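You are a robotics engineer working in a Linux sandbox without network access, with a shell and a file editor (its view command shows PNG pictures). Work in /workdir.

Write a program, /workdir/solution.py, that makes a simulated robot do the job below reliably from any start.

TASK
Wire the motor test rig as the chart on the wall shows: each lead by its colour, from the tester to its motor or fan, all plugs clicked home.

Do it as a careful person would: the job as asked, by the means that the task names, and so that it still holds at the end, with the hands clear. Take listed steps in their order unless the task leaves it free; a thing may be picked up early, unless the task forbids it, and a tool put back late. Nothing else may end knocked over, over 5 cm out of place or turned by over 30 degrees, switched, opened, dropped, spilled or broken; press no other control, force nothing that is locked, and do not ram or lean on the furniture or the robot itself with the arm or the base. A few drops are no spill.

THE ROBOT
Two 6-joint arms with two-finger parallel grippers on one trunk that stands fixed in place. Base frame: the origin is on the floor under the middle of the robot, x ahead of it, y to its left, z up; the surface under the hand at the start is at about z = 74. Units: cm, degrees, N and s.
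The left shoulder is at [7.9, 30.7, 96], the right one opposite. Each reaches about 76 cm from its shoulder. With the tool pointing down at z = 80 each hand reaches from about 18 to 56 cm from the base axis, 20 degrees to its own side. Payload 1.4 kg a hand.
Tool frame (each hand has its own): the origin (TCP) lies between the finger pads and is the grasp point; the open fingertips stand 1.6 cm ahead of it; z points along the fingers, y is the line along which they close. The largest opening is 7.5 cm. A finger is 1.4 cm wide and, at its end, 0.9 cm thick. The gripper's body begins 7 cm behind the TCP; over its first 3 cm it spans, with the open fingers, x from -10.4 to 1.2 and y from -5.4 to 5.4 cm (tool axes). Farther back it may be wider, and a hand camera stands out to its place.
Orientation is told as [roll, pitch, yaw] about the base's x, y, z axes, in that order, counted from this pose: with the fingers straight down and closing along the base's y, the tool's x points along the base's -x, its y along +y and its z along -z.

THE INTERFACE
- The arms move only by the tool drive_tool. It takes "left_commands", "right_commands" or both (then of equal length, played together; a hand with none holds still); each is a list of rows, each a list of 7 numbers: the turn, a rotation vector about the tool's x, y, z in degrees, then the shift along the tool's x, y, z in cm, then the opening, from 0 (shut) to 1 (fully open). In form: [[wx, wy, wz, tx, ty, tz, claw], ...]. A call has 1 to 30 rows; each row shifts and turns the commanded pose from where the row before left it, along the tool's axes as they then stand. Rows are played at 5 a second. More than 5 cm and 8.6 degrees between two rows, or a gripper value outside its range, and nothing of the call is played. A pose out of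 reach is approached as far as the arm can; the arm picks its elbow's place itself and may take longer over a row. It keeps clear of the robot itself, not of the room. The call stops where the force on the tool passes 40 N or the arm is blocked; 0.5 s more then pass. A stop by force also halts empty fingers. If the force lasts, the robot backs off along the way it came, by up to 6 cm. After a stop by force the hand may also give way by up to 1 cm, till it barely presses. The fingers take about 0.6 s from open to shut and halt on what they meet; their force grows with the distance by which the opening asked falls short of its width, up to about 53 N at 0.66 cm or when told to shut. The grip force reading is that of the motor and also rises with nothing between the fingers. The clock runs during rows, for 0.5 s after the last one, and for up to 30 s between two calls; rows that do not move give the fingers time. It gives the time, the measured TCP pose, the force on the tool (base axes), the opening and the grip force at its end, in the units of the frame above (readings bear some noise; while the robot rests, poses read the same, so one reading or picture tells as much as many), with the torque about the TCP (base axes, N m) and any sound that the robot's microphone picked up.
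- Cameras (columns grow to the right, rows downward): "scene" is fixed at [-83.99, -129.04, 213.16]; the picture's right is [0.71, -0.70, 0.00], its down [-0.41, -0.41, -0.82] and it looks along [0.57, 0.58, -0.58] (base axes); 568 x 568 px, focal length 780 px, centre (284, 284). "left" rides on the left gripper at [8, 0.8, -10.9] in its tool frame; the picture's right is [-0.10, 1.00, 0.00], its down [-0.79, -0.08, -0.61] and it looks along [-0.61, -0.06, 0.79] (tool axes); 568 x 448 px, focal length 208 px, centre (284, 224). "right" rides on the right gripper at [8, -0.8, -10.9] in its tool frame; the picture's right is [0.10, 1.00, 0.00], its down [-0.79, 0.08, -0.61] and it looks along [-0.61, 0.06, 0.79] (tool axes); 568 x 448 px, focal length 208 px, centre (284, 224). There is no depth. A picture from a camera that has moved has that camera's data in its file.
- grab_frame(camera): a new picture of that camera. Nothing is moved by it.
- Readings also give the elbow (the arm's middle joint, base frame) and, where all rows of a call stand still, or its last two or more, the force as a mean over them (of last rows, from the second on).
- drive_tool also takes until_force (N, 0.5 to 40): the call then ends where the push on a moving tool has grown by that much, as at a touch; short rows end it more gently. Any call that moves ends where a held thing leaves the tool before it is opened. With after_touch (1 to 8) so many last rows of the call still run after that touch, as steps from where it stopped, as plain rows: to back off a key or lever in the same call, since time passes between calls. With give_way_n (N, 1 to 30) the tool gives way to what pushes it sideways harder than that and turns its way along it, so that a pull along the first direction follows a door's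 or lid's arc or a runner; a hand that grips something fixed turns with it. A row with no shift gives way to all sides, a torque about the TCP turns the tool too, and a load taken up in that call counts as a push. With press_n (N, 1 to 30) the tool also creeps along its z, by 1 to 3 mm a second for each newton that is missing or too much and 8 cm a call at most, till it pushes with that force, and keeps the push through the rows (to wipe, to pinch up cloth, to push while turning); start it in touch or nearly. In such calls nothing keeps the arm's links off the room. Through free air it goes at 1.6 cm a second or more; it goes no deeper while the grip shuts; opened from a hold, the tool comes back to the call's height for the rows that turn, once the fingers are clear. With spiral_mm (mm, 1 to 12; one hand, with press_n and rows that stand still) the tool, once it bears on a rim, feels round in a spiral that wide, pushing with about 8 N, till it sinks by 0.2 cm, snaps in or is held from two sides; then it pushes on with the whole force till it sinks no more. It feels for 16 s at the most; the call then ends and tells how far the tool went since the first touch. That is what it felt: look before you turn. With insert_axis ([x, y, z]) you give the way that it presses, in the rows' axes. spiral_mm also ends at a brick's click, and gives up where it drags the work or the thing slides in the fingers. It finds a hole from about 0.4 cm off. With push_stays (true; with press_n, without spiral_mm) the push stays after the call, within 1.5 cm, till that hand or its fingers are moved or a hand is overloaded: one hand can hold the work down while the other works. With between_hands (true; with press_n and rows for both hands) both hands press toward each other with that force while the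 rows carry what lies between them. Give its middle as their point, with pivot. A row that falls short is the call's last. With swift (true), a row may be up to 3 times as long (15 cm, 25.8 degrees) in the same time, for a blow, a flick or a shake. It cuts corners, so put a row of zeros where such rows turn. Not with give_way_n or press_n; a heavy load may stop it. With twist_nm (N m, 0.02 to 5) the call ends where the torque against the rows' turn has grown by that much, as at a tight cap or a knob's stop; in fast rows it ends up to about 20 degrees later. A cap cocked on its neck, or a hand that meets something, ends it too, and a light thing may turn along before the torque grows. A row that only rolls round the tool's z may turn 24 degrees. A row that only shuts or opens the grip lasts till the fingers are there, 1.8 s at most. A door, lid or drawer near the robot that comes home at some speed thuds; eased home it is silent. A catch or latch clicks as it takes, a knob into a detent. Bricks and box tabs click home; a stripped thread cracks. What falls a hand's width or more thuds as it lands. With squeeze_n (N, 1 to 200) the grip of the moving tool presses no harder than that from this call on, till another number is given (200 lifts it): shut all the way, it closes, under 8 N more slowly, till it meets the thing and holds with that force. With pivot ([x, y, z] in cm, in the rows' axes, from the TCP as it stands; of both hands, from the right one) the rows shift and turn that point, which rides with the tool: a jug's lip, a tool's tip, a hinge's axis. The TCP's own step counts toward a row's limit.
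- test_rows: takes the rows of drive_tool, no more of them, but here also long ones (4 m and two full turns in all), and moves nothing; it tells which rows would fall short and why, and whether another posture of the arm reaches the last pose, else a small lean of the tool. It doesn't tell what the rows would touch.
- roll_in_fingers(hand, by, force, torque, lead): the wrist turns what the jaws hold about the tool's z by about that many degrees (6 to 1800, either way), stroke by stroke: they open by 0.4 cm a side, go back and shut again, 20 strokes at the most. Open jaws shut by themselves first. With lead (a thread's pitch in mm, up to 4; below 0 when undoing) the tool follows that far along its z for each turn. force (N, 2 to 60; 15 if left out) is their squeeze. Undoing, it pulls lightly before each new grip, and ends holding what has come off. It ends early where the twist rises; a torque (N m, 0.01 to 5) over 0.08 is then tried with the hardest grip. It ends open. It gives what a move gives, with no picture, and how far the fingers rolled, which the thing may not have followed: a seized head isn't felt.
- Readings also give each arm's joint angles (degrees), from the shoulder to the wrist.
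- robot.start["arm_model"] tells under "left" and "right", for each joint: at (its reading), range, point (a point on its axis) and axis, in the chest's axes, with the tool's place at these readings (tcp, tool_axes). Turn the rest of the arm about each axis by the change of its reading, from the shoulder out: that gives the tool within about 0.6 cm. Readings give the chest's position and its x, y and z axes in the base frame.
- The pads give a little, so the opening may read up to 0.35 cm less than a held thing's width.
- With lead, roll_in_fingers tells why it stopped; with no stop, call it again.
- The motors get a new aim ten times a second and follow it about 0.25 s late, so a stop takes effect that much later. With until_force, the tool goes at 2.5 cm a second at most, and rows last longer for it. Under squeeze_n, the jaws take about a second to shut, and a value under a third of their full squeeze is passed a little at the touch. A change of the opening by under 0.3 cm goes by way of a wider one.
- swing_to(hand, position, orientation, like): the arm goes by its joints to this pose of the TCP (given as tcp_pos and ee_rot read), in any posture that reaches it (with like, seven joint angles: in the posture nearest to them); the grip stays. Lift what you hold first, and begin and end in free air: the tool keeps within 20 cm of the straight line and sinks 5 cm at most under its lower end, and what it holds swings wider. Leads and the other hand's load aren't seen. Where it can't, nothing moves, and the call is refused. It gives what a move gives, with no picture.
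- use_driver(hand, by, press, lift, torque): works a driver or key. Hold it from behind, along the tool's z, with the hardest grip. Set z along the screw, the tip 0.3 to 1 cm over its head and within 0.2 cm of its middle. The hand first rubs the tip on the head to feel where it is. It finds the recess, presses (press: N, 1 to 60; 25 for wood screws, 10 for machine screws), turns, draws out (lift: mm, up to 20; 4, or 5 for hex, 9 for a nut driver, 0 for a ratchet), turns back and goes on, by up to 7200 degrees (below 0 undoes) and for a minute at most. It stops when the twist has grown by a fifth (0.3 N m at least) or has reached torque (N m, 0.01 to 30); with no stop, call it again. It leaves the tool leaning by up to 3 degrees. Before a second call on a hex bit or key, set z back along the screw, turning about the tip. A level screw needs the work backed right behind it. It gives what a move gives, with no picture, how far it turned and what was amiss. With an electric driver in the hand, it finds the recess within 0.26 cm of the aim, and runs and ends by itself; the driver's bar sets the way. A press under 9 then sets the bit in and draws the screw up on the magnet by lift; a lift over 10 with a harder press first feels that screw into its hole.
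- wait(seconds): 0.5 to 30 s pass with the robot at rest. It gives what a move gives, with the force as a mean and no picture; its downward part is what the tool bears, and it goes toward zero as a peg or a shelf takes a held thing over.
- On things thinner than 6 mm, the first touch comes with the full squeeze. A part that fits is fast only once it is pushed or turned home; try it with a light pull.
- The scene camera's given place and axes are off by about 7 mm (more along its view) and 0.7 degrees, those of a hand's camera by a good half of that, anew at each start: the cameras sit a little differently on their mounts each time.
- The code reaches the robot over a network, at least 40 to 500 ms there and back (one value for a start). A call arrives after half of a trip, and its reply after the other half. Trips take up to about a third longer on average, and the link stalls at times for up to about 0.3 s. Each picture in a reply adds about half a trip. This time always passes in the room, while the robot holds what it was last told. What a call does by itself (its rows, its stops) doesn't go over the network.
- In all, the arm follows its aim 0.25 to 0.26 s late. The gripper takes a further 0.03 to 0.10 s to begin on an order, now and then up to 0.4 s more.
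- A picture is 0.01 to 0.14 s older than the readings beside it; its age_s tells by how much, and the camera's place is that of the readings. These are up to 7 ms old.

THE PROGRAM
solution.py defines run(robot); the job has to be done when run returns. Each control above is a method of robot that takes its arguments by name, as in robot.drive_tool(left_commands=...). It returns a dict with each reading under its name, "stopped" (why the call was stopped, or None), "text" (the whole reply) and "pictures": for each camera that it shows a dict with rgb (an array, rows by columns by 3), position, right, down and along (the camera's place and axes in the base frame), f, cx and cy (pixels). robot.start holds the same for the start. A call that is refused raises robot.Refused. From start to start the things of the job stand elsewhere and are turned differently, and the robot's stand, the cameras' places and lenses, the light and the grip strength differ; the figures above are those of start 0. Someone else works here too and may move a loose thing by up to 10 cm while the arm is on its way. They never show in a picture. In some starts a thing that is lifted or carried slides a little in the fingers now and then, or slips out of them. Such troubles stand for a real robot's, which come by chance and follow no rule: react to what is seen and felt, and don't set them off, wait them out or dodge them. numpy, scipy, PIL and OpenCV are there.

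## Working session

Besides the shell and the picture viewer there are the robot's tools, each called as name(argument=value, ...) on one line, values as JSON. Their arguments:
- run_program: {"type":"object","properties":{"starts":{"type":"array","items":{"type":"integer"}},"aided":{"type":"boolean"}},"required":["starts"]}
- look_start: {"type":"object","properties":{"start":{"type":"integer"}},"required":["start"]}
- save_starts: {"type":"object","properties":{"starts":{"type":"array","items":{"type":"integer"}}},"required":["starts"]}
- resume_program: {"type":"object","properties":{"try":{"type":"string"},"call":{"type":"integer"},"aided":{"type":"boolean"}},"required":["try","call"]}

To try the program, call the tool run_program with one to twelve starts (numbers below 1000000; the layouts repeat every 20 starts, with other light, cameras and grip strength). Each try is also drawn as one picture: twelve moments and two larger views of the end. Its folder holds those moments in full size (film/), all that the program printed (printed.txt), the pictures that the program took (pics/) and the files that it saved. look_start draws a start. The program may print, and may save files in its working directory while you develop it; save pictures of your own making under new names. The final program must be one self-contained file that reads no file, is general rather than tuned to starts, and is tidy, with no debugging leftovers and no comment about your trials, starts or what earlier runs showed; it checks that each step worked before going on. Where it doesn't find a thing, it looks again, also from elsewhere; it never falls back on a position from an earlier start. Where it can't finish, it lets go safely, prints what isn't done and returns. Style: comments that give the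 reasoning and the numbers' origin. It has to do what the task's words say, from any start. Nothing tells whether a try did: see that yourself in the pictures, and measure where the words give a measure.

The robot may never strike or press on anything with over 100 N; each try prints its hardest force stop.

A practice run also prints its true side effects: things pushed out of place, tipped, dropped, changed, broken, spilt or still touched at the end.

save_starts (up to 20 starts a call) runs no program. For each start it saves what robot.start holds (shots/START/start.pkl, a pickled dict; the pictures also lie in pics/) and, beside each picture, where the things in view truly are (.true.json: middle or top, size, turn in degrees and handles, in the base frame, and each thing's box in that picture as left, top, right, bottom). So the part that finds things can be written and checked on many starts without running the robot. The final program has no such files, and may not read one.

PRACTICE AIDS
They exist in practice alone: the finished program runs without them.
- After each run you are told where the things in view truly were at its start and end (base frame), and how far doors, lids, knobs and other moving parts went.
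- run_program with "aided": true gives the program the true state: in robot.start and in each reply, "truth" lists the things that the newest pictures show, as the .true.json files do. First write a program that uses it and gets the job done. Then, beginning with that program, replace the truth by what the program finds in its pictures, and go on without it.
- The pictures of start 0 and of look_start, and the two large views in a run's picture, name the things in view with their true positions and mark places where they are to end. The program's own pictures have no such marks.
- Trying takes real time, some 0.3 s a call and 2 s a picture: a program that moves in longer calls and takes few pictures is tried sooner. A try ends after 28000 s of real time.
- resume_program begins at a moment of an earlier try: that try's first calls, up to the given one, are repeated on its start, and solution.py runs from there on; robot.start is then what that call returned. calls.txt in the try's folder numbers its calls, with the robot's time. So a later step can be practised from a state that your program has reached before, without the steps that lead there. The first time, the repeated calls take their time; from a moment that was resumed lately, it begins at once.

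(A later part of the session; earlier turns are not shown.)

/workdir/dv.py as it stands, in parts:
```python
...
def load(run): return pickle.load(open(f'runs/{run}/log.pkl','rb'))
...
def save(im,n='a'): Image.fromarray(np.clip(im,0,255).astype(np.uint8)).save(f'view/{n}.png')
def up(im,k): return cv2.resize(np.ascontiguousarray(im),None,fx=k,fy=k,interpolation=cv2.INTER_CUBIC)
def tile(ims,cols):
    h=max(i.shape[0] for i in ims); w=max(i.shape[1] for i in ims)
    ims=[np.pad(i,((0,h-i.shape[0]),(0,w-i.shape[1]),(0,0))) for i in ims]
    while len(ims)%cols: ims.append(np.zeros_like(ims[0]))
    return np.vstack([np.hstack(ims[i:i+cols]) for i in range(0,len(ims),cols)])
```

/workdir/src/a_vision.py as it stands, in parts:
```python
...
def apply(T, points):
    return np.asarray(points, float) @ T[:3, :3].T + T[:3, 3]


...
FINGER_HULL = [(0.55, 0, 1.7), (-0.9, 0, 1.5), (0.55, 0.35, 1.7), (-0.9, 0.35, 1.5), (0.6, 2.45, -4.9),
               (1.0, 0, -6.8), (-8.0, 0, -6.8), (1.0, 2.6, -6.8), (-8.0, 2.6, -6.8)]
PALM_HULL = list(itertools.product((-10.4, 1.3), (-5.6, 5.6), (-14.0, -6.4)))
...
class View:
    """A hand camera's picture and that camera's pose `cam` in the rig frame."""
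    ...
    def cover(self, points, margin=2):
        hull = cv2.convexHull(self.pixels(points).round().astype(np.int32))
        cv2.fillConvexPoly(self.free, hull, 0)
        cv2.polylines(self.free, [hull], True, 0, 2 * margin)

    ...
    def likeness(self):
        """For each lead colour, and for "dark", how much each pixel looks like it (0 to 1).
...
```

```bash
cd /workdir && cat src/b_arm.py
```

```text
# --------------------------------------------------------------------------
# The arms
# --------------------------------------------------------------------------


class Chain:
    """An arm's six joints, from robot.start["arm_model"]."""

    def __init__(self, model, chest):
        self.used = [k for k, axis in enumerate(model["axis"]) if any(axis)]
        self.at, self.limits, axes, self.points = (np.array(model[key], float)[self.used]
                                                   for key in ("at", "range", "axis", "point"))
        self.axes = axes / np.linalg.norm(axes, axis=1, keepdims=True)
        self.chest = chest
        self.tool = pose(model["tcp"])
        self.tool[:3, :3] = Rotation.from_matrix(np.array(model["tool_axes"]).T).as_matrix()

    def forward(self, angles):
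        """The tool's pose, and how it shifts and turns for a degree of each joint."""
        T, axes, points = self.chest, [], []
        for axis, point, turn in zip(self.axes, self.points, angles - self.at):
            axes.append(T[:3, :3] @ axis)
            points.append(apply(T, point))
            step = from_step(np.r_[0, 0, 0, axis * turn])
            step[:3, 3] = point - step[:3, :3] @ point
            T = T @ step
        T = T @ self.tool
        return T, np.hstack([np.radians(np.cross(axes, T[:3, 3] - np.array(points))), axes]).T

    def inverse(self, T, angles=None):
        """The joint angles that come closest to T, and the miss that is left. The search starts
        at `angles`, or in the usual posture: turned toward T, elbow up, wrist straight."""
        if angles is None:
            dx, dy, _ = T[:3, 3] - apply(self.chest, self.points[0])
            toward = np.degrees(np.arctan2(dy, dx))
            angles = np.array([toward, 30, 110, 20, 90, wrap(toward - heading(T @ pose(yaw=90)) + 90)])
        for _ in range(30):
            now, J = self.forward(angles)
            miss = np.r_[T[:3, 3] - now[:3, 3], to_step(T @ inv(now))[3:]]
            if np.abs(miss).max() < 1e-5:
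                break
            step = np.linalg.solve(J.T @ J + 1e-4 * np.eye(6), J.T @ miss)
            angles = angles + step * min(1, 15 / np.abs(step).max())
        return angles, np.linalg.norm(miss)


class Estimate:
    """A Kalman filter for what stands between the readings and the rig: the rig's place
    (x, y, z, yaw in the base frame) and, for each arm, the six joints' zero errors and a
    remainder at the tool (sag, play) that holds only near where it was seen."""

    RIG, RIG_SPREAD = (50.0, 0.0, 78.0, 0.0), (6.0, 6.0, 0.3, 8.0)  # just ahead, on the bench
    JOINT_SPREAD = (1.0, 1.5, 1.5, 3.0, 2.0, 3.0)  # adds up to the "2 to 6 degrees" at the tool
    LOCAL_SPREAD = np.array([0.15] * 3 + [0.35] * 3)
    LOCAL_RANGE = 25.0  # cm (or twice as many degrees) of travel in which the remainder changes

    def __init__(self):
        self.x = np.r_[self.RIG, np.zeros(24)]
        self.P = np.diag(np.r_[self.RIG_SPREAD, np.tile(np.r_[self.JOINT_SPREAD, self.LOCAL_SPREAD], 2)] ** 2)

    @staticmethod
    def joints(arm):
        return slice(4 + 12 * arm.index, 10 + 12 * arm.index)

    @staticmethod
    def local(arm):
        return slice(10 + 12 * arm.index, 16 + 12 * arm.index)

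    @property
    def rig(self):
        return pose(self.x[:3], yaw=self.x[3])

    def tool(self, arm, angles, x=None):
        """The true tool pose in the rig frame when the joints read `angles`."""
        x = self.x if x is None else x
        return (inv(pose(x[:3], yaw=x[3])) @ arm.chain.forward(angles + x[self.joints(arm)])[0]
                @ from_step(x[self.local(arm)]))

    def angles(self, arm, tool):
        """The joint readings at which the tool truly has this pose, and the miss."""
        angles, miss = arm.chain.inverse(self.rig @ tool @ inv(from_step(self.x[self.local(arm)])))
        return angles - self.x[self.joints(arm)], miss

    def forget(self, arm, travel):
        keep, part = np.exp(-travel / self.LOCAL_RANGE), self.local(arm)
        self.x[part] *= keep
        self.P[part] *= keep
        self.P[:, part] *= keep
        self.P[part, part] += np.diag(self.LOCAL_SPREAD ** 2) * (1 - keep ** 2)

    def learn(self, arm, angles, view, filled, starts):
        """Locates the view and takes that in. Tells whether it worked."""
        expected = view.cam
        _, J = jacobian(lambda x: to_step(inv(expected) @ self.tool(arm, angles, x) @ arm.mount), self.x)
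        spread = J @ self.P @ J.T
        doubt = np.sqrt(np.trace(spread[:3, :3])) + 0.4 * np.sqrt(np.trace(spread[3:, 3:]))  # cm at the rig
        best = None
        for start in starts:
            view.cam = expected
            result = locate(view, spread, float(np.clip(2 * doubt, 1.0, 7.0)), filled, J[:, :4] @ start)
            if result and (best is None or result[2] > best[2]):
                best = result
                if best[2] >= 10:
                    break
        view.located = best is not None and best[2] >= (6 if doubt > 2 else 3)
        view.cam = expected
        if view.located:
            step, left, _ = best
            view.cam = expected @ from_step(step)
            gain = self.P @ J.T @ np.linalg.inv(spread)
            change = gain @ step
            for _ in range(3):  # the first corrections are too large for one linear step
                change += gain @ (step - to_step(inv(expected) @ self.tool(arm, angles, self.x + change) @ arm.mount))
            self.x = self.x + change
            self.P = self.P - gain @ (spread - left) @ gain.T
        return view.located


class Setback(Exception):
    """A step didn't work; the job goes on from a new look."""


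class Arm:
    """One arm with its camera. Poses are true poses in the rig frame unless named "read"."""

    def __init__(self, robot, side, estimate):
        self.robot, self.side, self.estimate = robot, side, estimate
        self.index, self.outward = (0, 1) if side == "left" else (1, -1)
        start = robot.start
        chest = pose(start["chest position"])
        chest[:3, :3] = Rotation.from_matrix(np.array(start["chest axes"]).T).as_matrix()
        self.chain = Chain(start["arm_model"][side], chest)
        self.snaps = 0
        self.take(start)
        self.command = self.seen_from = self.read
        self.claw = 1.0
        self.given_mount = self.mount = inv(self.read) @ self.camera_of(start["pictures"][side])
        self.calibrated = False

    @staticmethod
    def camera_of(picture):
        T = pose(picture["position"])
        T[:3, :3] = Rotation.from_matrix(np.array([picture[key] for key in ("right", "down", "along")]).T).as_matrix()
        return T

    def listen(self, reply):
        self.snaps += any(word in str(reply.get("heard", "")) for word in ("snap", "click"))
        return reply

    def take(self, reply):
        self.listen(reply)
        self.width = reply[self.side + "_width"]
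        self.angles = np.array(reply[self.side + "_joint angles"], float)[self.chain.used]
        self.set_read(pose(reply[self.side + "_tcp_pos"], *reply[self.side + "_ee_rot"]) @ DOWN)

    def set_read(self, read):
        self.read = read
        self.angles, _ = self.chain.inverse(read, self.angles)  # finer than the joints' own readings

    @property
    def tool(self):
        return self.estimate.tool(self, self.angles)

    def read_for(self, tool):
        angles, miss = self.estimate.angles(self, tool)
        return self.chain.forward(angles)[0] if miss < 0.01 else self.estimate.rig @ tool

    def strain(self, *tools):
        """0 for poses well within reach, up to 1 near a joint's limit or with the arm
        stretched (where the hand can't be steered finely), and infinite beyond."""
        worst = 0
        for tool in tools:
            angles, miss = self.estimate.angles(self, tool)
            room = np.minimum(angles - self.chain.limits[:, 0], self.chain.limits[:, 1] - angles)
            room[2] = min(room[2], angles[2] - 35)  # under 35 degrees the elbow is nearly straight
            if miss > 0.01 or room.min() < 3:
                return np.inf
            worst = max(worst, ramp(room.min(), 18, 3))
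        return worst

    def rows(self, goals, step, turn):
        """Rows from the commanded pose along straight lines through these read poses."""
        rows, start = [], self.command
        for goal in goals:
            rotation, shift = to_step(inv(start) @ goal)[3:], goal[:3, 3] - start[:3, 3]
            count = int(max(1, np.ceil(np.linalg.norm(shift) / step), np.ceil(np.linalg.norm(rotation) / turn)))
            for _ in range(count):
                row = np.r_[shift / count @ start[:3, :3], rotation / count]
                rows.append([*row[3:].tolist(), *row[:3].tolist(), self.claw])
                start = start @ from_step(row)
        return rows

    def can_go(self, *goals):
        """Whether the arm gets through these poses without meeting the robot or a limit."""
        rows = self.rows([self.read_for(goal) for goal in goals], 30, 60)
        return "fall short" not in self.robot.test_rows(**{self.side + "_commands": rows})["text"]

    def drive(self, rows, **options):
        """Plays rows and keeps track of the commanded pose. Tells whether all went through."""
        for first in range(0, len(rows), 30):
            part = rows[first:first + 30]
            reply = self.robot.drive_tool(**{self.side + "_commands": part}, **options)
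            self.take(reply)
            for row in part:
                self.command = self.command @ from_step(row[3:6] + row[:3])
            if reply["stopped"] or "out of reach" in reply["text"] or "measured one" in reply["text"]:
                self.command = self.read
                return False
        return True

    def go_read(self, *goals, step=3.0, turn=6.0, **options):
        return self.drive(self.rows(goals, step, turn), **options)

    def go(self, *goals, **options):
        return self.go_read(*map(self.read_for, goals), **options)

    def nudge(self, goal, **options):
        """Moves the command by what the tool is short of the goal, which makes up for friction."""
        return self.go_read(self.command @ inv(self.read) @ self.read_for(goal), step=1.0, **options)

    def grip(self, opening):
        self.claw = opening / OPENING
        self.drive([[0, 0, 0, 0, 0, 0, self.claw]])

    def press(self, force, **options):
        """Presses toward the sockets. Tells whether a latch was heard."""
        before = self.snaps
        self.drive([[0, 0, 0, 0, 0, 0, self.claw]] * 8, press_n=force, insert_axis=self.tool[0, :3].tolist(), **options)
        self.command = self.read
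        return self.snaps > before

    def picture(self):
        return self.listen(self.robot.grab_frame(camera=self.side))["pictures"][self.side]

    def calibrate(self):
        """Finds the camera's true mount from the fully open fingers."""
        self.take(self.robot.wait(seconds=0.5))
        picture = self.picture()
        self.given_mount = inv(self.read) @ self.camera_of(picture)
        mount = find_mount(View(picture, self.given_mount), -self.outward)
        self.calibrated = mount is not None
        self.mount = mount if self.calibrated else self.given_mount

    def look(self, filled=(), held=None, starts=((0, 0, 0, 0),)):
        """A new view, located by the rig's labels where they show."""
        picture = self.picture()
        self.set_read(self.camera_of(picture) @ inv(self.given_mount))
        moved = to_step(inv(self.seen_from) @ self.read)
        self.estimate.forget(self, 0.5 + np.linalg.norm(moved[:3]) + np.linalg.norm(moved[3:]) / 2)
        self.seen_from = self.read
        tool = self.tool
        view = View(picture, tool @ self.mount)
        for side in (1, -1):
            view.cover(apply(tool, (np.array(FINGER_HULL) + (0, self.width / 2, 0)) * (1, side, 1)))
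        view.cover(apply(tool, PALM_HULL))
        if held is not None:
            view.cover(apply(tool @ held, PLUG_CORNERS))
        self.estimate.learn(self, self.angles, view, filled, starts)
        return view
```

```bash
cd /workdir && cat src/c_job.py
```

```text
# --------------------------------------------------------------------------
# How the hand holds a plug
# --------------------------------------------------------------------------

# The corners (tool x, z) with which a finger touches things: its tip, then the steps of its
# sloping edge. The first step stands 3.3 cm out, more than a plug's body is long.
FINGER_CORNERS = np.array([(0.45, 0, 1.68), (-0.8, 0, 1.55), (-3.3, 0, 0.55), (-5.2, 0, -1.6), (-7.1, 0, -3.7)])
# So a plug only gets home if it is held at its rear by fingers that lean toward the socket.
# At 50 degrees that step is 2.55 cm ahead of the TCP and stays 0.35 cm behind the body's
# front; a few degrees more would bring the camera down onto the leads on the mat.
PLUGGING_LEAN, PLUGGING_BACK = 50.0, 1.8
LOW, HIGH = 0.2, 0.5   # fingertips over the mat: on a clear mat, and clearing a cable (0.4 thick)
READY = 2.7            # opening round a plug; it fits between the tester's plugs, 3.7 cm apart
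HOVER = 6.0            # over the grasp: the fingertips clear plugs that are in their sockets
SNAG = 18              # N, above the friction in the force readings: a cable has caught


def hold(lean, back, gap):
    """The tool's pose in the frame of a lying plug: leaning toward its nose, the TCP `back`
    behind its middle and the fingers' lowest point `gap` over its underside."""
    T = pose((-back, 0, 0), pitch=-lean) @ DOWN
    return shifted(T, (0, 0, gap - BODY[2] / 2 - apply(T, FINGER_CORNERS)[:, 2].min()))


def hand_points():
    """Points on the outside of the ready hand, with its camera, in the tool frame."""
    fingers = [corner + (0, y, 0) for corner in FINGER_CORNERS for y in np.linspace(-1, 1, 3) * (2.5 - corner[2] / 4)]
    palm = itertools.product(np.linspace(-10.4, 1.2, 4), np.linspace(-5.4, 5.4, 4), (-7, -10))
    camera = itertools.product((6.8, 9.2), (-2, 2), (-9.7, -12.1))
    return np.array([*fingers, *palm, *camera])


HAND_POINTS = hand_points()


def meets_rig(tool, filled):
    """Whether the hand would touch the rig (its board reaches from y = -32.5 to 27, the
    motors' pulleys to z = 6.5, the fan to 8.8) or a plug in its socket; with 4 mm to spare."""
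    x, y, z = apply(tool, HAND_POINTS).T
    top = np.where(abs(y - SOCKETS["load", "FAN"][0]) < 3.5, 8.8, np.where(x > 1, 6.5, RIG_TOP))
    hit = (x > -0.4) & (y > -33) & (y < 27.5) & (z < top + 0.4)
    for socket in filled:
        hit |= (x > -BODY[0] - BOOT - 0.4) & (abs(y - SOCKETS[socket][0]) < 1.2) & (z < 1)
    return hit.any()


def area(T, xs, ys, z):
    return apply(T, list(itertools.product(np.arange(*xs, 0.15), np.arange(*ys, 0.15), [z])))


def at_socket(socket, gap, height=0.0):
    """A plug's pose with its tip `gap` before a socket."""
    return pose((-TIP - gap, SOCKETS[socket][0], height))


class Grasp(namedtuple("Grasp", "arm plug lean back turn")):
    """A way to take a lying plug; with `turn` = 180 the hand faces its tail."""

    def tool(self, T, gap=HIGH):
        return level(T) @ pose(yaw=self.turn) @ hold(self.lean, self.back, gap)

    def crowding(self, views):
        """The share of the fingers' way down that other things lie in."""
        T = level(self.plug.T) @ pose(yaw=self.turn)
        x = apply(hold(self.lean, self.back, 0), FINGER_CORNERS[0])[0]
        beside = np.vstack([area(T, (x - 0.9, x + 1.3), ys, -0.3) for ys in ((1.0, 2.2), (-2.2, -1.0))])
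        others = [colour for colour in COLOURS if colour != self.plug.colour]
        return ((clutter(views, beside, plug=self.plug) or 0)
                + (clutter(views, area(T, (max(x - 0.9, -1), min(x + 1.3, 0.9)), (-0.6, 0.6), 0.6), others) or 0))


# --------------------------------------------------------------------------
# The job
# --------------------------------------------------------------------------

# Poses in the base frame for the left arm; the right arm's are their mirror images.
PARKED = (27, 46, 100, 0)                              # x, y, z and lean
FIRST_LOOKS = ((33, 12, 95, 30), (33, 26, 93, 35), (35, 2, 95, 35), (31, 18, 98, 20))
LOOKOUTS = ((32, 16, 92, 5), (36, 3, 91, 15), (31, 32, 92, 0), (37, 24, 90, 20), (27, 8, 95, -12), (27, 26, 95, -12))
PATIENCE = 12  # setbacks after which a lead is given up


class Job:
    def __init__(self, robot):
        self.estimate = Estimate()
        self.arms = [Arm(robot, side, self.estimate) for side in ("left", "right")]
        self.active = None
        self.chart = {}                                  # channel: colour
        self.filled = set()                              # sockets with their plug clicked home
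        self.loose = {colour: [] for colour in COLOURS}  # plugs as last seen
        self.setbacks = Counter()
        self.failed = []                                 # grasps that didn't work

    def open_sockets(self, colour):
        return [socket for socket in SOCKETS if self.chart[socket[1]] == colour and socket not in self.filled]

    def unfinished(self):
        return [colour for colour in self.chart.values() if self.open_sockets(colour)]

    # ---- moving about and looking

    def station(self, arm, place):
        x, y, z, lean = place
        return arm.go_read(pose((x, y * arm.outward, z), pitch=-lean) @ DOWN)

    def rise(self, arm):
        """Straight up, till the hand is over the rig and the leads."""
        if arm.tool[2, 3] < RIG_TOP:
            arm.go(shifted(arm.tool, (-0.5, 0, RIG_TOP + 2 - arm.tool[2, 3])))

    def use(self, arm):
        """Makes this the working arm; the other waits at its side."""
        if arm is self.active:
            return
        other = self.arms[1 - arm.index]
        self.rise(other)
        self.station(other, PARKED)
        self.active = arm
        for place in ((32, 14, 96, 10), (30, 28, 92, 0), (34, 4, 90, 0)):
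            if not arm.calibrated:
                arm.claw = 1.0
                self.station(arm, place)
                arm.calibrate()

    def look(self, arm, **options):
        view = arm.look(self.filled, **options)
        for socket in self.filled:
            view.cover(apply(at_socket(socket, -NOSE[0]), PLUG_PARTS[0].corners))
        return view

    def begin(self):
        """Finds the rig and reads the chart."""
        guesses = [(dx, 0, 0, yaw) for yaw in (0, -8, 8) for dx in (0, -4, 4)]
        found = False
        for arm, place in itertools.product(self.arms[::-1], FIRST_LOOKS):
            self.use(arm)
            self.station(arm, place)
            view = self.look(arm, starts=guesses[:1] if found else guesses)
            found |= view.located
            self.chart = (read_chart(view) if view.located else None) or {}
            if self.chart:
                return
        raise Setback("the chart couldn't be read" if found else "the rig wasn't found")

    def survey(self, colours):
        """Looks from one place after another till all loose plugs of these colours are seen.
        Gives the views."""
        last = [apply(self.estimate.rig, plug.place) for colour in colours for plug in self.loose[colour]]

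        def effort(lookout):
            arm, place = lookout
            off = np.mean([abs(y - place[1] * arm.outward) for _, y, _ in last] or [0])
            return 6 * LOOKOUTS.index(place) + off + 12 * (arm is not self.active)

        lookouts, views = list(itertools.product(self.arms, LOOKOUTS)), []
        self.loose.update({colour: [] for colour in colours})
        while lookouts and any(sum(plug.score > 0.2 for plug in self.loose[colour]) < len(self.open_sockets(colour))
                               for colour in colours):
            arm, place = min(lookouts, key=effort)
            lookouts.remove((arm, place))
            self.use(arm)
            self.rise(arm)
            arm.claw = 1.0
            self.station(arm, place)
            views.append(self.look(arm))
            for colour in colours:
                plugs = distinct(self.loose[colour] + find_plugs(views[-1], colour), 2.5)
                self.loose[colour] = plugs[:len(self.open_sockets(colour))]
        return views

    # ---- choosing

    def next_colour(self):
        """The lead to work on: one that is half done, else the one that won't hang over other
        loose plugs, and of those the nearest to the rig. Leads that gave trouble wait."""
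        def rank(colour):
            lanes = [SOCKETS[socket][0] for socket in self.open_sockets(colour)]
            covered = sum(plug.place[0] > -13 and abs(plug.place[1] - y) < 2.5 for y in lanes
                          for other in self.unfinished() if other != colour for plug in self.loose[other])
            nearest = max([plug.place[0] for plug in self.loose[colour]] or [-99])
            return self.setbacks[colour] // 3, len(lanes), covered - nearest / 10

        return min((colour for colour in self.unfinished() if self.setbacks[colour] < PATIENCE), key=rank, default=None)

    def grasp_cost(self, grasp, views):
        tool = grasp.tool(grasp.plug.T)
        if meets_rig(tool, self.filled):
            return np.inf
        tried = sum(np.linalg.norm(old.plug.place - grasp.plug.place) < 2
                    and 1 + (abs(old.lean - grasp.lean) < 5) + (abs(old.tool(old.plug.T) - tool)[:3, 3].max() < 0.4)
                    for old in self.failed)
        return (grasp.arm.strain(tool, shifted(tool, (0, 0, HOVER))) + 6 * grasp.crowding(views) + 0.7 * tried
                + 0.2 * (grasp.arm is not self.active))

    def ways_to_plug(self, colour, views):
        """(cost, grasp, socket) for each plug that one arm could take straight to a socket."""
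        plugs, sockets = self.loose[colour], self.open_sockets(colour)
        for arm, plug, socket in itertools.product(self.arms, plugs, sockets):
            if plug.on_side or abs(dip(plug.T)) > 15:
                continue
            grasp = Grasp(arm, plug, PLUGGING_LEAN, PLUGGING_BACK, 0)
            cost = self.grasp_cost(grasp, views) + arm.strain(grasp.tool(at_socket(socket, -NOSE[0] - 1)))
            # The lead stays untwisted if its left plug goes to its left socket and if no plug
            # passes over the other.
            y, goal = plug.place[1], SOCKETS[socket][0]
            for partner, its_socket in itertools.product(set(plugs) - {plug}, set(sockets) - {socket}):
                cost += 0.3 * ((partner.place[1] - y) * (SOCKETS[its_socket][0] - goal) < 0)
                cost += 0.5 * ((partner.place[1] - y) * (partner.place[1] - goal) < 0)
            yield cost, grasp, socket

    def ways_to_shift(self, colour, views):
        """(cost, grasp, None) for taking a plug from above to lay it down better."""
        for arm, plug, turn, lean, ahead in itertools.product(self.arms, self.loose[colour], (0, 180),
                                                              (40, 20, 0, -18), (0, 0.6, -0.6)):
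            pad = apply(hold(lean, 0, 0), (-0.15, 0, 1.15))[0]  # the middle of the part that grips
            grasp = Grasp(arm, plug, lean, pad - ahead, turn)
            swing = abs(wrap(heading(plug.T) + turn))
            yield (2 + self.grasp_cost(grasp, views) + 0.3 * abs(ahead) + abs(lean - 25) / 100 + swing / 300
                   + turn / 180), grasp, None

    def landing(self, arm, colour, held, views, start=()):
        """A pose from which the plug in the hand drops onto a clear spot, facing the rig, where it
        can be taken for plugging; None if the arm can't get to any. `start`: poses on the way."""
        here = (start[-1] if start else arm.tool) @ held
        sockets = self.open_sockets(colour)
        anchors = [SOCKETS[socket][0] for socket in self.filled if self.chart[socket[1]] == colour]
        others = [other for other in COLOURS if other != colour]
        spots = []
        for x, y in itertools.product(np.arange(-6, -19, -2), np.arange(-34, 31, 2)):
            if any(np.hypot(x, y - anchor) > 26 for anchor in anchors):  # a lead is 38 cm long
                continue
            T = pose((x, y, LYING_Z))
            room = area(T, (-4, 2.5), (-2.6, 2.6), -0.4)[::5]
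            busy, own = clutter(views, room, others), clutter(views, room, [colour])
            cost = (0.4 if busy is None else 10 * busy + 3 * own) + np.linalg.norm(T[:2, 3] - here[:2, 3]) / 60
            cost += min(abs(y - SOCKETS[socket][0]) for socket in sockets) / 30
            cost += sum(x > -13 and abs(y - SOCKETS[socket][0]) < 3.5 for socket in self.filled)
            # The camera is 15.3 cm behind a plug that is taken for plugging; the robot ends at x = 20.
            cost += 1.5 * ramp(apply(self.estimate.rig, T[:3, 3])[0], 38.5, 36) + ramp(x, -10, -18)
            spots.append((cost, T))
        on_side = abs(here[2, 1]) > abs(here[2, 2])
        # A plug on its side tips over beyond 37 degrees. It is tried to both sides in turn, as the
        # cable's twist may work against one. The hand may also lean more, to stay off the rig.
        roll = (50 if self.setbacks[colour] % 2 else -50) * on_side
        upright = inv(level(here)) @ here
        for yaw in (0, 45, -45, 90, -90, 135, -135):
            tests = 0
            for (_, T), tilt in itertools.product(sorted(spots, key=lambda spot: spot[0])[:40], (0, 20)):
                lift = 0.15 + 0.015 * tilt + 0.9 * on_side
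                tool = shifted(T, (0, 0, lift)) @ pose(roll=roll, yaw=yaw) @ upright @ inv(held)
                tool = shifted(pose(T[:3, 3]) @ pose(pitch=-tilt) @ pose(-T[:3, 3]) @ tool, (0, 0, 0))
                if meets_rig(tool, self.filled) or apply(tool, HAND_POINTS)[:, 2].min() < MAT_Z + 0.2:
                    continue
                if arm.strain(tool) < 1:
                    tests += 1
                    if arm.can_go(*start, shifted(tool, (0, 0, HOVER)), tool):
                        return tool
                if tests == 6:
                    break
        return None

    # ---- handling

    def pick(self, grasp):
        """Takes the plug, steering by the hand's camera. Gives its pose in the tool frame."""
        arm, plug = grasp.arm, grasp.plug
        arm.claw = (READY + 0.6) / OPENING
        above = shifted(grasp.tool(plug.T), (0, 0, HOVER))
        if not arm.go(shifted(above, (0, 0, 3)), above):
            self.failed.append(grasp)
            raise Setback("the hand didn't get over the plug")
        view = self.look(arm)
        there = find_plugs(view, plug.colour, plug.place, 3.0)
        seen = min(there, key=lambda other: np.linalg.norm(other.place - plug.place), default=None)
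        seen = follow_plug(view, seen or plug, [0.4, 0.4, 0.4, 6, 6, 6])
        if not seen or seen.on_side != plug.on_side or abs(wrap(heading(seen.T) - heading(plug.T))) > 25:
            raise Setback("the plug isn't where it was")
        grasp = grasp._replace(plug=seen)
        gap = LOW if grasp.lean == PLUGGING_LEAN and grasp.crowding([view]) < 0.03 else HIGH
        for height in (1.6, 0, 0, 0):
            goal = shifted(grasp.tool(seen.T, gap), (0, 0, height))
            arm.claw = READY / OPENING
            arrived = arm.nudge(goal)
            seen = follow_plug(self.look(arm), seen, [0.2, 0.2, 0.2, 2, 1, 3])
            if not (arrived and seen):
                self.failed.append(grasp)
                raise Setback("the plug was lost from sight" if arrived else "the hand didn't get down to the plug")
            off = apply(inv(grasp.tool(seen.T, gap) @ inv(hold(grasp.lean, grasp.back, gap))), arm.tool[:3, 3])
            off -= hold(grasp.lean, grasp.back, gap)[:3, 3]
            if (abs(off) < (0.17, 0.35, 0.17)).all() or (height == 0 and off[2] > 0.3):  # there, or on a cable
                break
        # The pads put the plug in their middle and square to them; it keeps its height and its dip,
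        # which counts only beyond the few degrees that a picture can tell.
        lying = level(seen.T) @ pose(pitch=dip(seen.T) * (abs(dip(seen.T)) > 5), roll=90 * seen.on_side)
        held = inv(arm.tool) @ lying
        held[1, 3] = 0
        square = inv(hold(grasp.lean, 0, 0)) @ pose(yaw=grasp.turn)
        held[:3, :3] = (square @ pose(pitch=dip(square.T @ held)) @ pose(roll=90 * seen.on_side))[:3, :3]
        arm.grip(0)
        # The pads give, so the opening reads 0.1 to 0.2 cm less than the body's width.
        if not -0.33 < arm.width - BODY[2 if seen.on_side else 1] < 0.05:
            self.failed.append(grasp)
            raise Setback("the fingers didn't close on the plug alone")
        return held

    def carry(self, arm, *goals):
        width = arm.width
        through = arm.go(*goals, until_force=SNAG)
        if arm.width < width - 0.3:
            raise Setback("the plug slipped out")
        return through

    def let_go(self, arm):
        """Opens the hand, with a plug in it only just over the mat, and lifts it clear."""
        if arm.claw == 0 and arm.width > 0.8:
            tool = shifted(arm.tool, (-2 * (arm.tool[0, 3] > -6), 0, 0))
            arm.go(tool, shifted(tool, (0, 0, min(0, MAT_Z + 0.8 - apply(tool, HAND_POINTS)[:, 2].min()))),
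                   until_force=SNAG)
        if arm.claw < READY / OPENING:
            arm.grip(READY)
        self.rise(arm)

    def shift(self, grasp, views):
        """Lays a plug down where it can be taken for plugging."""
        arm = grasp.arm
        held = self.pick(grasp)
        self.carry(arm, shifted(arm.tool, (0, 0, HOVER)))
        tool = self.landing(arm, grasp.plug.colour, held, views)
        if tool is None or not self.carry(arm, shifted(tool, (0, 0, HOVER)), tool):
            self.failed.append(grasp)
            raise Setback("the plug couldn't be taken to a better place")
        self.loose[grasp.plug.colour] = [Plug(grasp.plug.colour, tool @ held, 1)]
        arm.grip(READY)
        self.rise(arm)

    def check_hold(self, arm, colour, held):
        """Looks at the rig and at the plug in the hand. Gives the plug's pose in the tool frame."""
        view = self.look(arm, held=held)
        tool = view.cam @ inv(arm.mount)
        T, fit = fit_plug(view, tool @ held, [0.06, 0.1, 0.2, 1, 0.5, 1])
        if fit < 0.35 or np.linalg.norm(T[:3, 3] - (tool @ held)[:3, 3]) > 0.3:
            slides = itertools.product((0, -0.4, 0.4), (0, -0.25, -0.5, 0.25), (0, 10, -10, 20, -20))
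            T, fit = max((fit_plug(view, tool @ held, [0.3, 0.1, 0.4, 1, 12, 1], (x, 0, z, 0, pitch, 0))
                          for x, z, pitch in slides), key=lambda result: result[1])
            if fit < 0.35 or abs(dip(inv(tool @ held) @ T)) > 12:
                raise Setback("the plug has slid in the fingers")
        return inv(tool) @ T

    def plug_in(self, grasp, socket):
        arm, colour = grasp.arm, grasp.plug.colour
        taken = held = self.pick(grasp)
        # Over the plugs that are in already, then down in front of the socket.
        if not self.carry(arm, shifted(arm.tool, (-0.5, 0, HOVER)), at_socket(socket, 3.5, 2.5) @ inv(held),
                          at_socket(socket, 2.5) @ inv(held)):
            self.failed.append(grasp)
            raise Setback("the lead caught on the way")
        for aim in (0.0, 0.15, -0.2):
            for gap in (1.0, 0.25):
                held = self.check_hold(arm, colour, taken)
                arm.nudge(at_socket(socket, gap, aim) @ inv(held))
            if self.seat(arm, socket, held):
                self.filled.add(socket)
                self.release(arm)
                return
            arm.go(at_socket(socket, 1.5) @ inv(held), step=1.0)
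            if arm.width < 1.2:
                raise Setback("the plug slipped out")
        raise Setback("the plug didn't go in")

    def seat(self, arm, socket, held):
        """Presses the plug home. The mouth leads it in from about 3 mm off and the latch takes
        about 15 N. Tells whether the latch was heard."""
        if arm.press(22, spiral_mm=4):
            return True
        if apply(arm.tool @ held, (TIP, 0, 0))[0] < 0.45:
            return False  # on the rim
        if arm.press(28):
            return True
        # It is in but not latched: the fingers meet the rig first. They take it farther back.
        return self.press_again(arm, socket, (arm.tool @ held)[0, 3])

    def press_again(self, arm, socket, x):
        """Takes a plug that sticks in its socket, with its middle at `x`, and presses it home."""
        T = pose((x, SOCKETS[socket][0], 0))
        arm.grip(READY - 0.4)
        goal = T @ hold(PLUGGING_LEAN + 5, PLUGGING_BACK + 0.1, 0)
        arm.go(goal)
        self.look(arm)
        arm.nudge(goal)
        arm.grip(0)
        return arm.width > 1.2 and arm.press(28)

    def release(self, arm):
        arm.grip(READY - 0.3)
        self.rise(arm)

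    def work_on(self, colour):
        """One step for this lead: a plug into its socket or, failing that, to a better place."""
        views = self.survey([colour])
        if not self.loose[colour]:
            raise Setback("no loose plug is to be seen")
        ways = sorted(self.ways_to_plug(colour, views), key=lambda way: way[0])
        easy = [way for way in ways if way[0] < 2]
        for options in (lambda: easy, lambda: ways[len(easy):] + list(self.ways_to_shift(colour, views))):
            for cost, grasp, socket in sorted(options(), key=lambda way: way[0])[:40]:
                if cost == np.inf:
                    break
                self.use(grasp.arm)
                # Tried 6 mm nearer to the robot, as the closer look may move the goal.
                tool = shifted(grasp.tool(grasp.plug.T), (-0.6, 0, 0))
                way = [shifted(tool, (0, 0, HOVER + 3)), tool, shifted(tool, (-0.5, 0, HOVER))]
                if socket and grasp.arm.can_go(*way, grasp.tool(at_socket(socket, 3.5, 2.5)),
                                               grasp.tool(at_socket(socket, -NOSE[0]))):
                    return self.plug_in(grasp, socket)
                if not socket and grasp.arm.can_go(*way):
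                    self.setbacks[colour] += 0.5
                    return self.shift(grasp, views)
        raise Setback("no plug is within reach")

    def inspect(self):
        """Looks at all sockets from above. Tells whether each still has its plug."""
        return True

    def run(self):
        self.begin()
        self.survey(COLOURS)
        while True:
            colour = self.next_colour()
            if colour is None:
                if self.inspect():
                    return
                continue
            try:
                self.work_on(colour)
            except Setback as setback:
                print(f"{colour} lead: {setback}")
                self.setbacks[colour] += 1
                self.let_go(self.active)

    def finish(self):
        for arm in sorted(self.arms, key=lambda arm: arm is not self.active):
            self.let_go(arm)
            self.station(arm, PARKED)


def run(robot):
    job = Job(robot)
    try:
        job.run()
    except (Setback, robot.Refused) as reason:
        print(f"Stopped: {reason}")
    job.finish()
    left = [f"{end} {channel}" for end, channel in SOCKETS if (end, channel) not in job.filled]
    print("Not plugged in: " + ", ".join(left) if left else "All ten plugs are clicked home.")
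```

```bash
cd /workdir && cat src/dev.py mk.sh c7.py dv.py mont.py; ls; ls runs
```

```text
# ---- development only ----
import pickle, time, traceback
np.set_printoptions(suppress=True, linewidth=200, precision=2)
LOG = []
class Spy:
    def __init__(s, robot): s.r = robot; s.start = robot.start; s.Refused = robot.Refused; s.n = 0; s.truth = robot.start.get('truth'); s.t=0
    def __getattr__(s, name):
        f = getattr(s.r, name)
        def call(**kw):
            s.n += 1
            r = f(**kw)
            if r.get('truth') and name == 'grab_frame': s.truth = r['truth']
            s.t = r.get('t', s.t)
            extra = [l for l in r['text'].split('\n') if not l.startswith(('left_', 'right_', 'chest', 't:', 'taken', 'left joints allow', 'right joints allow', 'every row'))]
            if extra: print('   #%d' % s.n, 'TEST' * (name == 'test_rows'), ' | '.join(extra)[:110 if name == 'test_rows' else 330])
            LOG.append(dict(n=s.n, name=name, kw=kw, r={k: v for k, v in r.items() if k != 'pictures'}))
            return r
        return call
def show(T): return '%s %s' % (T[:3, 3].round(2), Rotation.from_matrix(T[:3, :3]).as_euler('xyz', degrees=True).round(1))
JOB = [None]
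def tp(colour, near):
    job = JOB[0]; robot = job.arms[0].robot
    c = [(np.linalg.norm(apply(inv(job.estimate.rig), t['centre']) - near), t) for t in robot.truth or [] if t['name'] == colour + ' plug']
    if not c: return ''
    t = min(c, key=lambda a: a[0])[1]
    return 'TRUE %s yaw %.0f tilt %s' % (t['centre'], t['yaw'] + 90 - job.estimate.x[3], t.get('tilt'))
def fmt(a):
    if isinstance(a, Grasp): return '<%s %s lean %s back %.1f turn %s>' % (a.arm.side, fmt(a.plug), a.lean, a.back, a.turn)
    if isinstance(a, Plug): return '%s %s s%.2f' % (a.colour, show(a.T), a.score)
    if isinstance(a, Arm): return a.side
    if isinstance(a, View): return ''
    if isinstance(a, np.ndarray) and a.shape == (4, 4): return show(a)
    if isinstance(a, list): return '[%d]' % len(a) if a and isinstance(a[0], View) else '[' + ', '.join(map(fmt, a)) + ']'
    return str(a)
def trace(cls, name, before=False, after=None):
    f = getattr(cls, name)
    def g(self, *a, **k):
        robot = JOB[0].arms[0].robot
        if before: print('#%d t%.0f %s' % (robot.n, robot.t, name), *map(fmt, a))
        r = f(self, *a, **k)
        if after: print('  #%d %s ->' % (robot.n, name), after(self, r, *a))
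        return r
    setattr(cls, name, g)
_look = Arm.look
def look(self, *a, **k):
    before = self.tool
    v = _look(self, *a, **k)
    LOG[-1].update(side=self.side, cam=v.cam, tool=self.tool, mount=self.mount, width=self.width, x=self.estimate.x.copy(), located=v.located, filled=set(a[0]), held=k.get('held'))
    d = to_step(inv(before) @ self.tool); R = before[:3, :3]
    if not v.located or np.abs(d[:3]).max() > .35: print('   #%d look %s %s tool' % (self.robot.n, self.side[0], 'ok' if v.located else 'NOT LOCATED'), show(self.tool @ DOWN), 'corr', R @ d[:3], (R @ d[3:]).round(1))
    return v
Arm.look = look
_follow = follow_plug
def follow_plug(view, plug, spread):
    r = _follow(view, plug, spread); a = JOB[0].active
    LOG[-1].update(prior=plug.T, colour=plug.colour, found=r and r.T)
    print('   #%d follow' % a.robot.n, fmt(r), r and 'share %.2f rel %s' % (colour_share(view, r.colour, r.T), apply(inv(level(r.T)), a.tool[:3, 3])), tp(plug.colour, plug.place))
    return r
GR = hold(PLUGGING_LEAN, PLUGGING_BACK, LOW)
trace(Job, 'begin', after=lambda s, r: (s.chart, s.estimate.x[:4]))
trace(Job, 'survey', after=lambda s, r, cs: '%d views ' % len(r) + ' | '.join(fmt(p) + ' ' + tp(p.colour, p.place) for c in cs for p in s.loose[c]))
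trace(Job, 'plug_in', True); trace(Job, 'shift', True); trace(Job, 'press_again', True, lambda s, r, *a: r)
trace(Job, 'pick', after=lambda s, r, g: 'held %s width %s' % (show(hold(g.lean, g.back, LOW) @ r), g.arm.width))
trace(Job, 'landing', after=lambda s, r, a, c, held, *_: r is not None and show(r @ held))
trace(Job, 'check_hold', after=lambda s, r, a, c, h: 'held %s plug %s %s' % (show(GR @ r), show(a.tool @ r), tp(c, (a.tool @ r)[:3, 3])))
trace(Job, 'seat', after=lambda s, r, a, socket, held: '%s tip %s' % (r, apply(a.tool @ held, (TIP, 0, 0)) - (0, SOCKETS[socket][0], 0)))
trace(Arm, 'calibrate', after=lambda s, r: (s.calibrated, to_step(inv(s.given_mount) @ s.mount)))
_init = Job.__init__
def init(self, robot): JOB[0] = self; _init(self, robot)
Job.__init__ = init
_run = run
def run(robot):
    t = time.time()
    try: _run(Spy(robot))
    finally:
        pickle.dump(LOG, open('log.pkl', 'wb')); print('rig', JOB[0].estimate.x[:4], 'real %.0f cpu %.0f' % (time.time() - t, time.process_time()))
#!/bin/bash
cd /workdir
if [ "$1" = final ]; then cat src/a_vision.py src/b_arm.py src/c_job.py > solution.py; else cat src/a_vision.py src/b_arm.py src/c_job.py src/dev.py $1 > solution.py; fi
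python3 -m pyflakes solution.py 2>/dev/null; python3 -c "import solution"
exec(open('src/a_vision.py').read()); exec(open('src/b_arm.py').read())
from dv import *
import glob
for run in ('005_start1','006_start1','007_start1'):
  L=load(run)
  for side in ('left','right'):
    pics=sorted(glob.glob(f'runs/{run}/pics/*_{side}.png'))[1:]
    G=[l for l in L if l['name']=='grab_frame' and l['kw']['camera']==side]
    for f,g in list(zip(pics,G))[:6]:
        if not g.get('located'): continue
        v=View(dict(rgb=np.array(Image.open(f).convert('RGB')),f=207.9,cx=284,cy=224),g['cam']); tool=g['tool']
        for s in (1, -1): v.cover(apply(tool, (np.array(FINGER_HULL) + (0, g['width'] / 2, 0)) * (1, s, 1)))
        v.cover(apply(tool,PALM_HULL))
        print(f,v.eye.round(0),read_chart(v))
import pickle,numpy as np,cv2,json
from PIL import Image
from scipy.spatial.transform import Rotation as Rot
def load(run): return pickle.load(open(f'runs/{run}/log.pkl','rb'))
def camR(p): return np.array([p['right'],p['down'],p['along']],float).T
def proj(p,X):
    c=(np.asarray(X,float)-p['position'])@camR(p)
    return np.stack([p['cx']+p['f']*c[...,0]/c[...,2],p['cy']+p['f']*c[...,1]/c[...,2]],-1)
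def save(im,n='a'): Image.fromarray(np.clip(im,0,255).astype(np.uint8)).save(f'view/{n}.png')
def up(im,k): return cv2.resize(np.ascontiguousarray(im),None,fx=k,fy=k,interpolation=cv2.INTER_CUBIC)
def tile(ims,cols):
    h=max(i.shape[0] for i in ims); w=max(i.shape[1] for i in ims)
    ims=[np.pad(i,((0,h-i.shape[0]),(0,w-i.shape[1]),(0,0))) for i in ims]
    while len(ims)%cols: ims.append(np.zeros_like(ims[0]))
    return np.vstack([np.hstack(ims[i:i+cols]) for i in range(0,len(ims),cols)])
import sys,cv2,numpy as np
from PIL import Image
# usage: mont.py out cols scale crop(x0,y0,x1,y1|-) rot files...
out,cols,sc,crop,rot=sys.argv[1:6]; cols=int(cols); sc=float(sc)
ims=[]
for f in sys.argv[6:]:
    im=np.array(Image.open(f).convert('RGB'))
    if crop!='-':
        x0,y0,x1,y1=map(int,crop.split(',')); im=im[y0:y1,x0:x1]
    if rot=='1': im=im[::-1,::-1]
    im=cv2.resize(np.ascontiguousarray(im),None,fx=sc,fy=sc,interpolation=cv2.INTER_CUBIC if sc>1 else cv2.INTER_AREA)
    cv2.putText(im,f.split('/')[-1][:-4],(3,14),0,0.5,(255,255,0),1)
    ims.append(im)
h=max(i.shape[0] for i in ims); w=max(i.shape[1] for i in ims)
ims=[np.pad(i,((0,h-i.shape[0]),(0,w-i.shape[1]),(0,0))) for i in ims]
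while len(ims)%cols: ims.append(np.zeros_like(ims[0]))
Image.fromarray(np.vstack([np.hstack(ims[i:i+cols]) for i in range(0,len(ims),cols)])).save(out)
ba0.py
ba1.py
ba2.py
ba3.py
c1.py
c2.py
c3.py
c4.py
c4b.py
c5.py
c6.py
c7.py
cal1.pkl
det.py
dv.py
edg.py
exp1.py
exp2.py
exp3.py
exp4.py
exp5.py
k1.py
lib0.py
mk.sh
mont.py
montage.py
pics
plugs4.pkl
r1.py
reg4.pkl
rigm.py
runs
shots
solution.py
src
start0
t1.py
t2.py
t3.py
t4.py
true4.pkl
view
z1.py
002_start1
003_start1
004_start10
004_start4
005_start1
006_start1
007_start1
008_start1
009_start1
```

```bash
cd /workdir && sed -n 336,382p src/a_vision.py; python3 c7.py
```

```text
def rectangle(width, height):
    return np.array([(-1, -1), (1, -1), (1, 1), (-1, 1)]) * (width / 2, height / 2)


def outlines(socket, part):
    """What is printed at a socket, about the middle of that part: its "label", its "mouth"
    (a light frame on the dark tester, a dark slot on the light plates) or "both"."""
    if part == "mouth":
        return [rectangle(1.23, 0.72)] + ([rectangle(1.35, 0.84)] if socket[0] == "tester" else [])
    if part == "label":
        strokes = [np.array(stroke, float) for stroke in GLYPHS[socket[1]]]
        middle = (np.vstack(strokes).min(0) + np.vstack(strokes).max(0)) / 2
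        return [(stroke - middle) / 100 * SOCKETS[socket][1] for stroke in strokes]
    return ([o + (0, LABEL_Z - PART_Z["both"]) for o in outlines(socket, "label")]
            + [o - (0, PART_Z["both"]) for o in outlines(socket, "mouth")])


PART_Z = {"mouth": 0.0, "label": LABEL_Z, "both": 1.3}


@lru_cache(maxsize=None)
def drawing(socket, part, blur):
    shapes = outlines(socket, part)
    half = np.abs(np.vstack(shapes)).max(0) + 0.33
    if part == "both":
        half[0] = max(half[0], 1.6)
    w, h = (2 * np.round(half / PRINT_PITCH / 2).astype(int) * 2 + 1).tolist()
    fine = np.zeros((6 * h, 6 * w), np.uint8)
    cv2.fillPoly(fine, [np.round((s * (1, -1) / PRINT_PITCH * 6 + (3 * w - 0.5, 3 * h - 0.5)) * 16).astype(np.int32)
                        for s in shapes], 255, shift=4)
    ink = cv2.resize(fine.astype(np.float32) / 255, (w, h), interpolation=cv2.INTER_AREA)
    return cv2.GaussianBlur(ink, (0, 0), blur / PRINT_PITCH) * (1 if socket[0] == "tester" else -1)


def print_at(view, socket, part, softness):
    """A part's middle, the size of a pixel there and its drawing, blurred to match."""
    middle = np.array([0, SOCKETS[socket][0], PART_Z[part]])
    if view.depth(middle) < 4 or not view.inside(view.pixels(middle)):
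        return None
    size = view.front_pixel_size(middle)
    return middle, size, drawing(socket, part, round(float(np.clip(softness * size, 0.03, 0.3)), 2))


def rough_marks(view, reach):
    """Each label's best match within `reach` cm of where it is expected, as
runs/005_start1/pics/007_right.png [-31. -14.  22.] None
runs/005_start1/pics/009_right.png [-25. -13.  21.] None
runs/005_start1/pics/013_right.png [-19. -20.   4.] None
runs/005_start1/pics/015_right.png [-19. -20.   2.] None
runs/005_start1/pics/018_right.png [-19. -20.   1.] None
runs/006_start1/pics/015_left.png [-26.  20.  17.] None
runs/006_start1/pics/018_left.png [-8. 22. 11.] None
runs/006_start1/pics/025_left.png [-8. 22. 12.] None
runs/006_start1/pics/032_left.png [-8. 22. 12.] None
runs/006_start1/pics/039_left.png [-8. 22. 12.] None
runs/006_start1/pics/007_right.png [-31. -14.  22.] None
runs/006_start1/pics/009_right.png [-24. -11.  13.] None
runs/006_start1/pics/021_right.png [-18.  -6.   4.] None
runs/006_start1/pics/024_right.png [-16.  -6.   4.] None
runs/006_start1/pics/028_right.png [-18.  -6.   6.] None
runs/007_start1/pics/037_left.png [-26.  21.  17.] None
runs/007_start1/pics/039_left.png [-8. 14. 10.] None
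runs/007_start1/pics/059_left.png [-8. 14. 10.] None
runs/007_start1/pics/067_left.png [-8. 14. 10.] None
runs/007_start1/pics/075_left.png [-8. 14. 10.] None
runs/007_start1/pics/007_right.png [-31. -14.  22.] None
runs/007_start1/pics/009_right.png [-24. -13.  21.] None
runs/007_start1/pics/014_right.png [-20. -28.   3.] None
runs/007_start1/pics/016_right.png [-20. -28.  -1.] None
runs/007_start1/pics/020_right.png [-20. -28.   1.] None
```

View /workdir/start0/pics/000_scene.png

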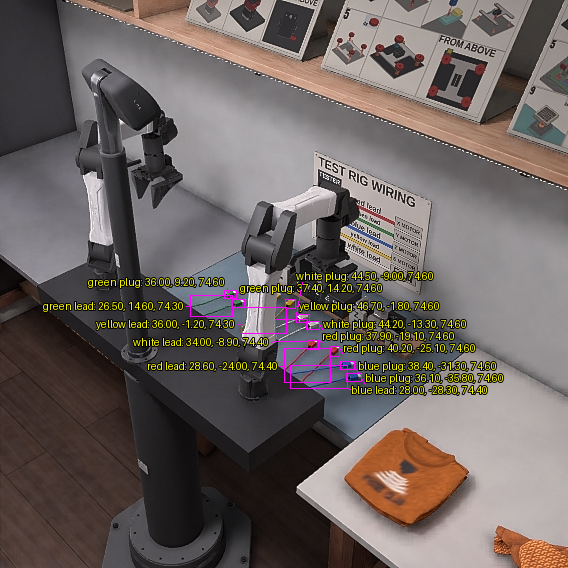

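View /workdir/runs/007_start1/pics/007_right.png

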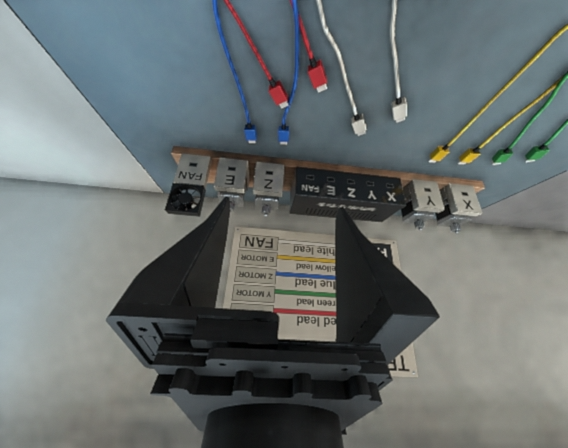

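```bash
cd /workdir && cat > c8.py <<'E'
exec(open('src/a_vision.py').read()); exec(open('src/b_arm.py').read())
from dv import *
import glob
run='007_start1';side='right'
L=load(run)
pics=sorted(glob.glob(f'runs/{run}/pics/*_{side}.png'))[1:]
G=[l for l in L if l['name']=='grab_frame' and l['kw']['camera']==side]
for f,g in list(zip(pics,G)):
    if not g.get('located'): continue
    v=View(dict(rgb=np.array(Image.open(f).convert('RGB')),f=207.9,cx=284,cy=224),g['cam']); tool=g['tool']
    for s in (1, -1): v.cover(apply(tool, (np.array(FINGER_HULL) + (0, g['width'] / 2, 0)) * (1, s, 1)))
    v.cover(apply(tool,PALM_HULL))
    break
print(f)
ims=[v.rgb*(0.5+0.5*v.free[...,None])]+[np.dstack([v.likeness[c]*255]*3) for c in ('red','green','blue','yellow','white')]
save(tile([up(i[180:400,180:440].astype(np.float32),2) for i in ims],3))
print(v.rgb[245:316,300])
E
python3 c8.py | tr '\n' ' '
```

```text
runs/007_start1/pics/007_right.png [[140 134 122]  [103  97  85]  [ 85  79  68]  [ 88  83  73]  [ 87  82  71]  [102  97  85]  [136 131 117]  [150 144 129]  [150 142 128]  [149 142 127]  [147 137 118]  [129 113  79]  [144 120  59]  [160 132  52]  [151 127  55]  [116 100  54]  [155 145 121]  [160 153 138]  [145 140 127]  [ 95  90  79]  [ 75  71  61]  [ 77  73  63]  [106 100  89]  [151 145 132]  [158 151 136]  [153 145 131]  [157 150 138]  [149 146 144]  [ 77  87 106]  [ 47  72 114]  [ 47  77 128]  [ 51  72 112]  [ 92  99 115]  [149 146 143]  [110 106  95]  [ 88  83  71]  [ 90  86  75]  [ 91  87  76]  [ 98  94  83]  [126 122 110]  [155 149 135]  [156 149 135]  [154 148 133]  [156 150 136]  [156 152 137]  [138 143 124]  [ 78 101  73]  [ 57  98  60]  [ 56 100  61]  [ 64  94  63]  [106 116  95]  [157 154 139]  [161 155 142]  [140 134 122]  [ 94  90  79]  [ 94  90  80]  [ 99  95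  85]  [ 92  88  77]  [106 102  90]  [154 149 136]  [159 154 139]  [157 151 137]  [159 152 139]  [163 149 137]  [141 106  98]  [131  66  63]  [142  53  55]  [145  54  56]  [134  66  63]  [144 108 100]  [155 141 131]] 
```

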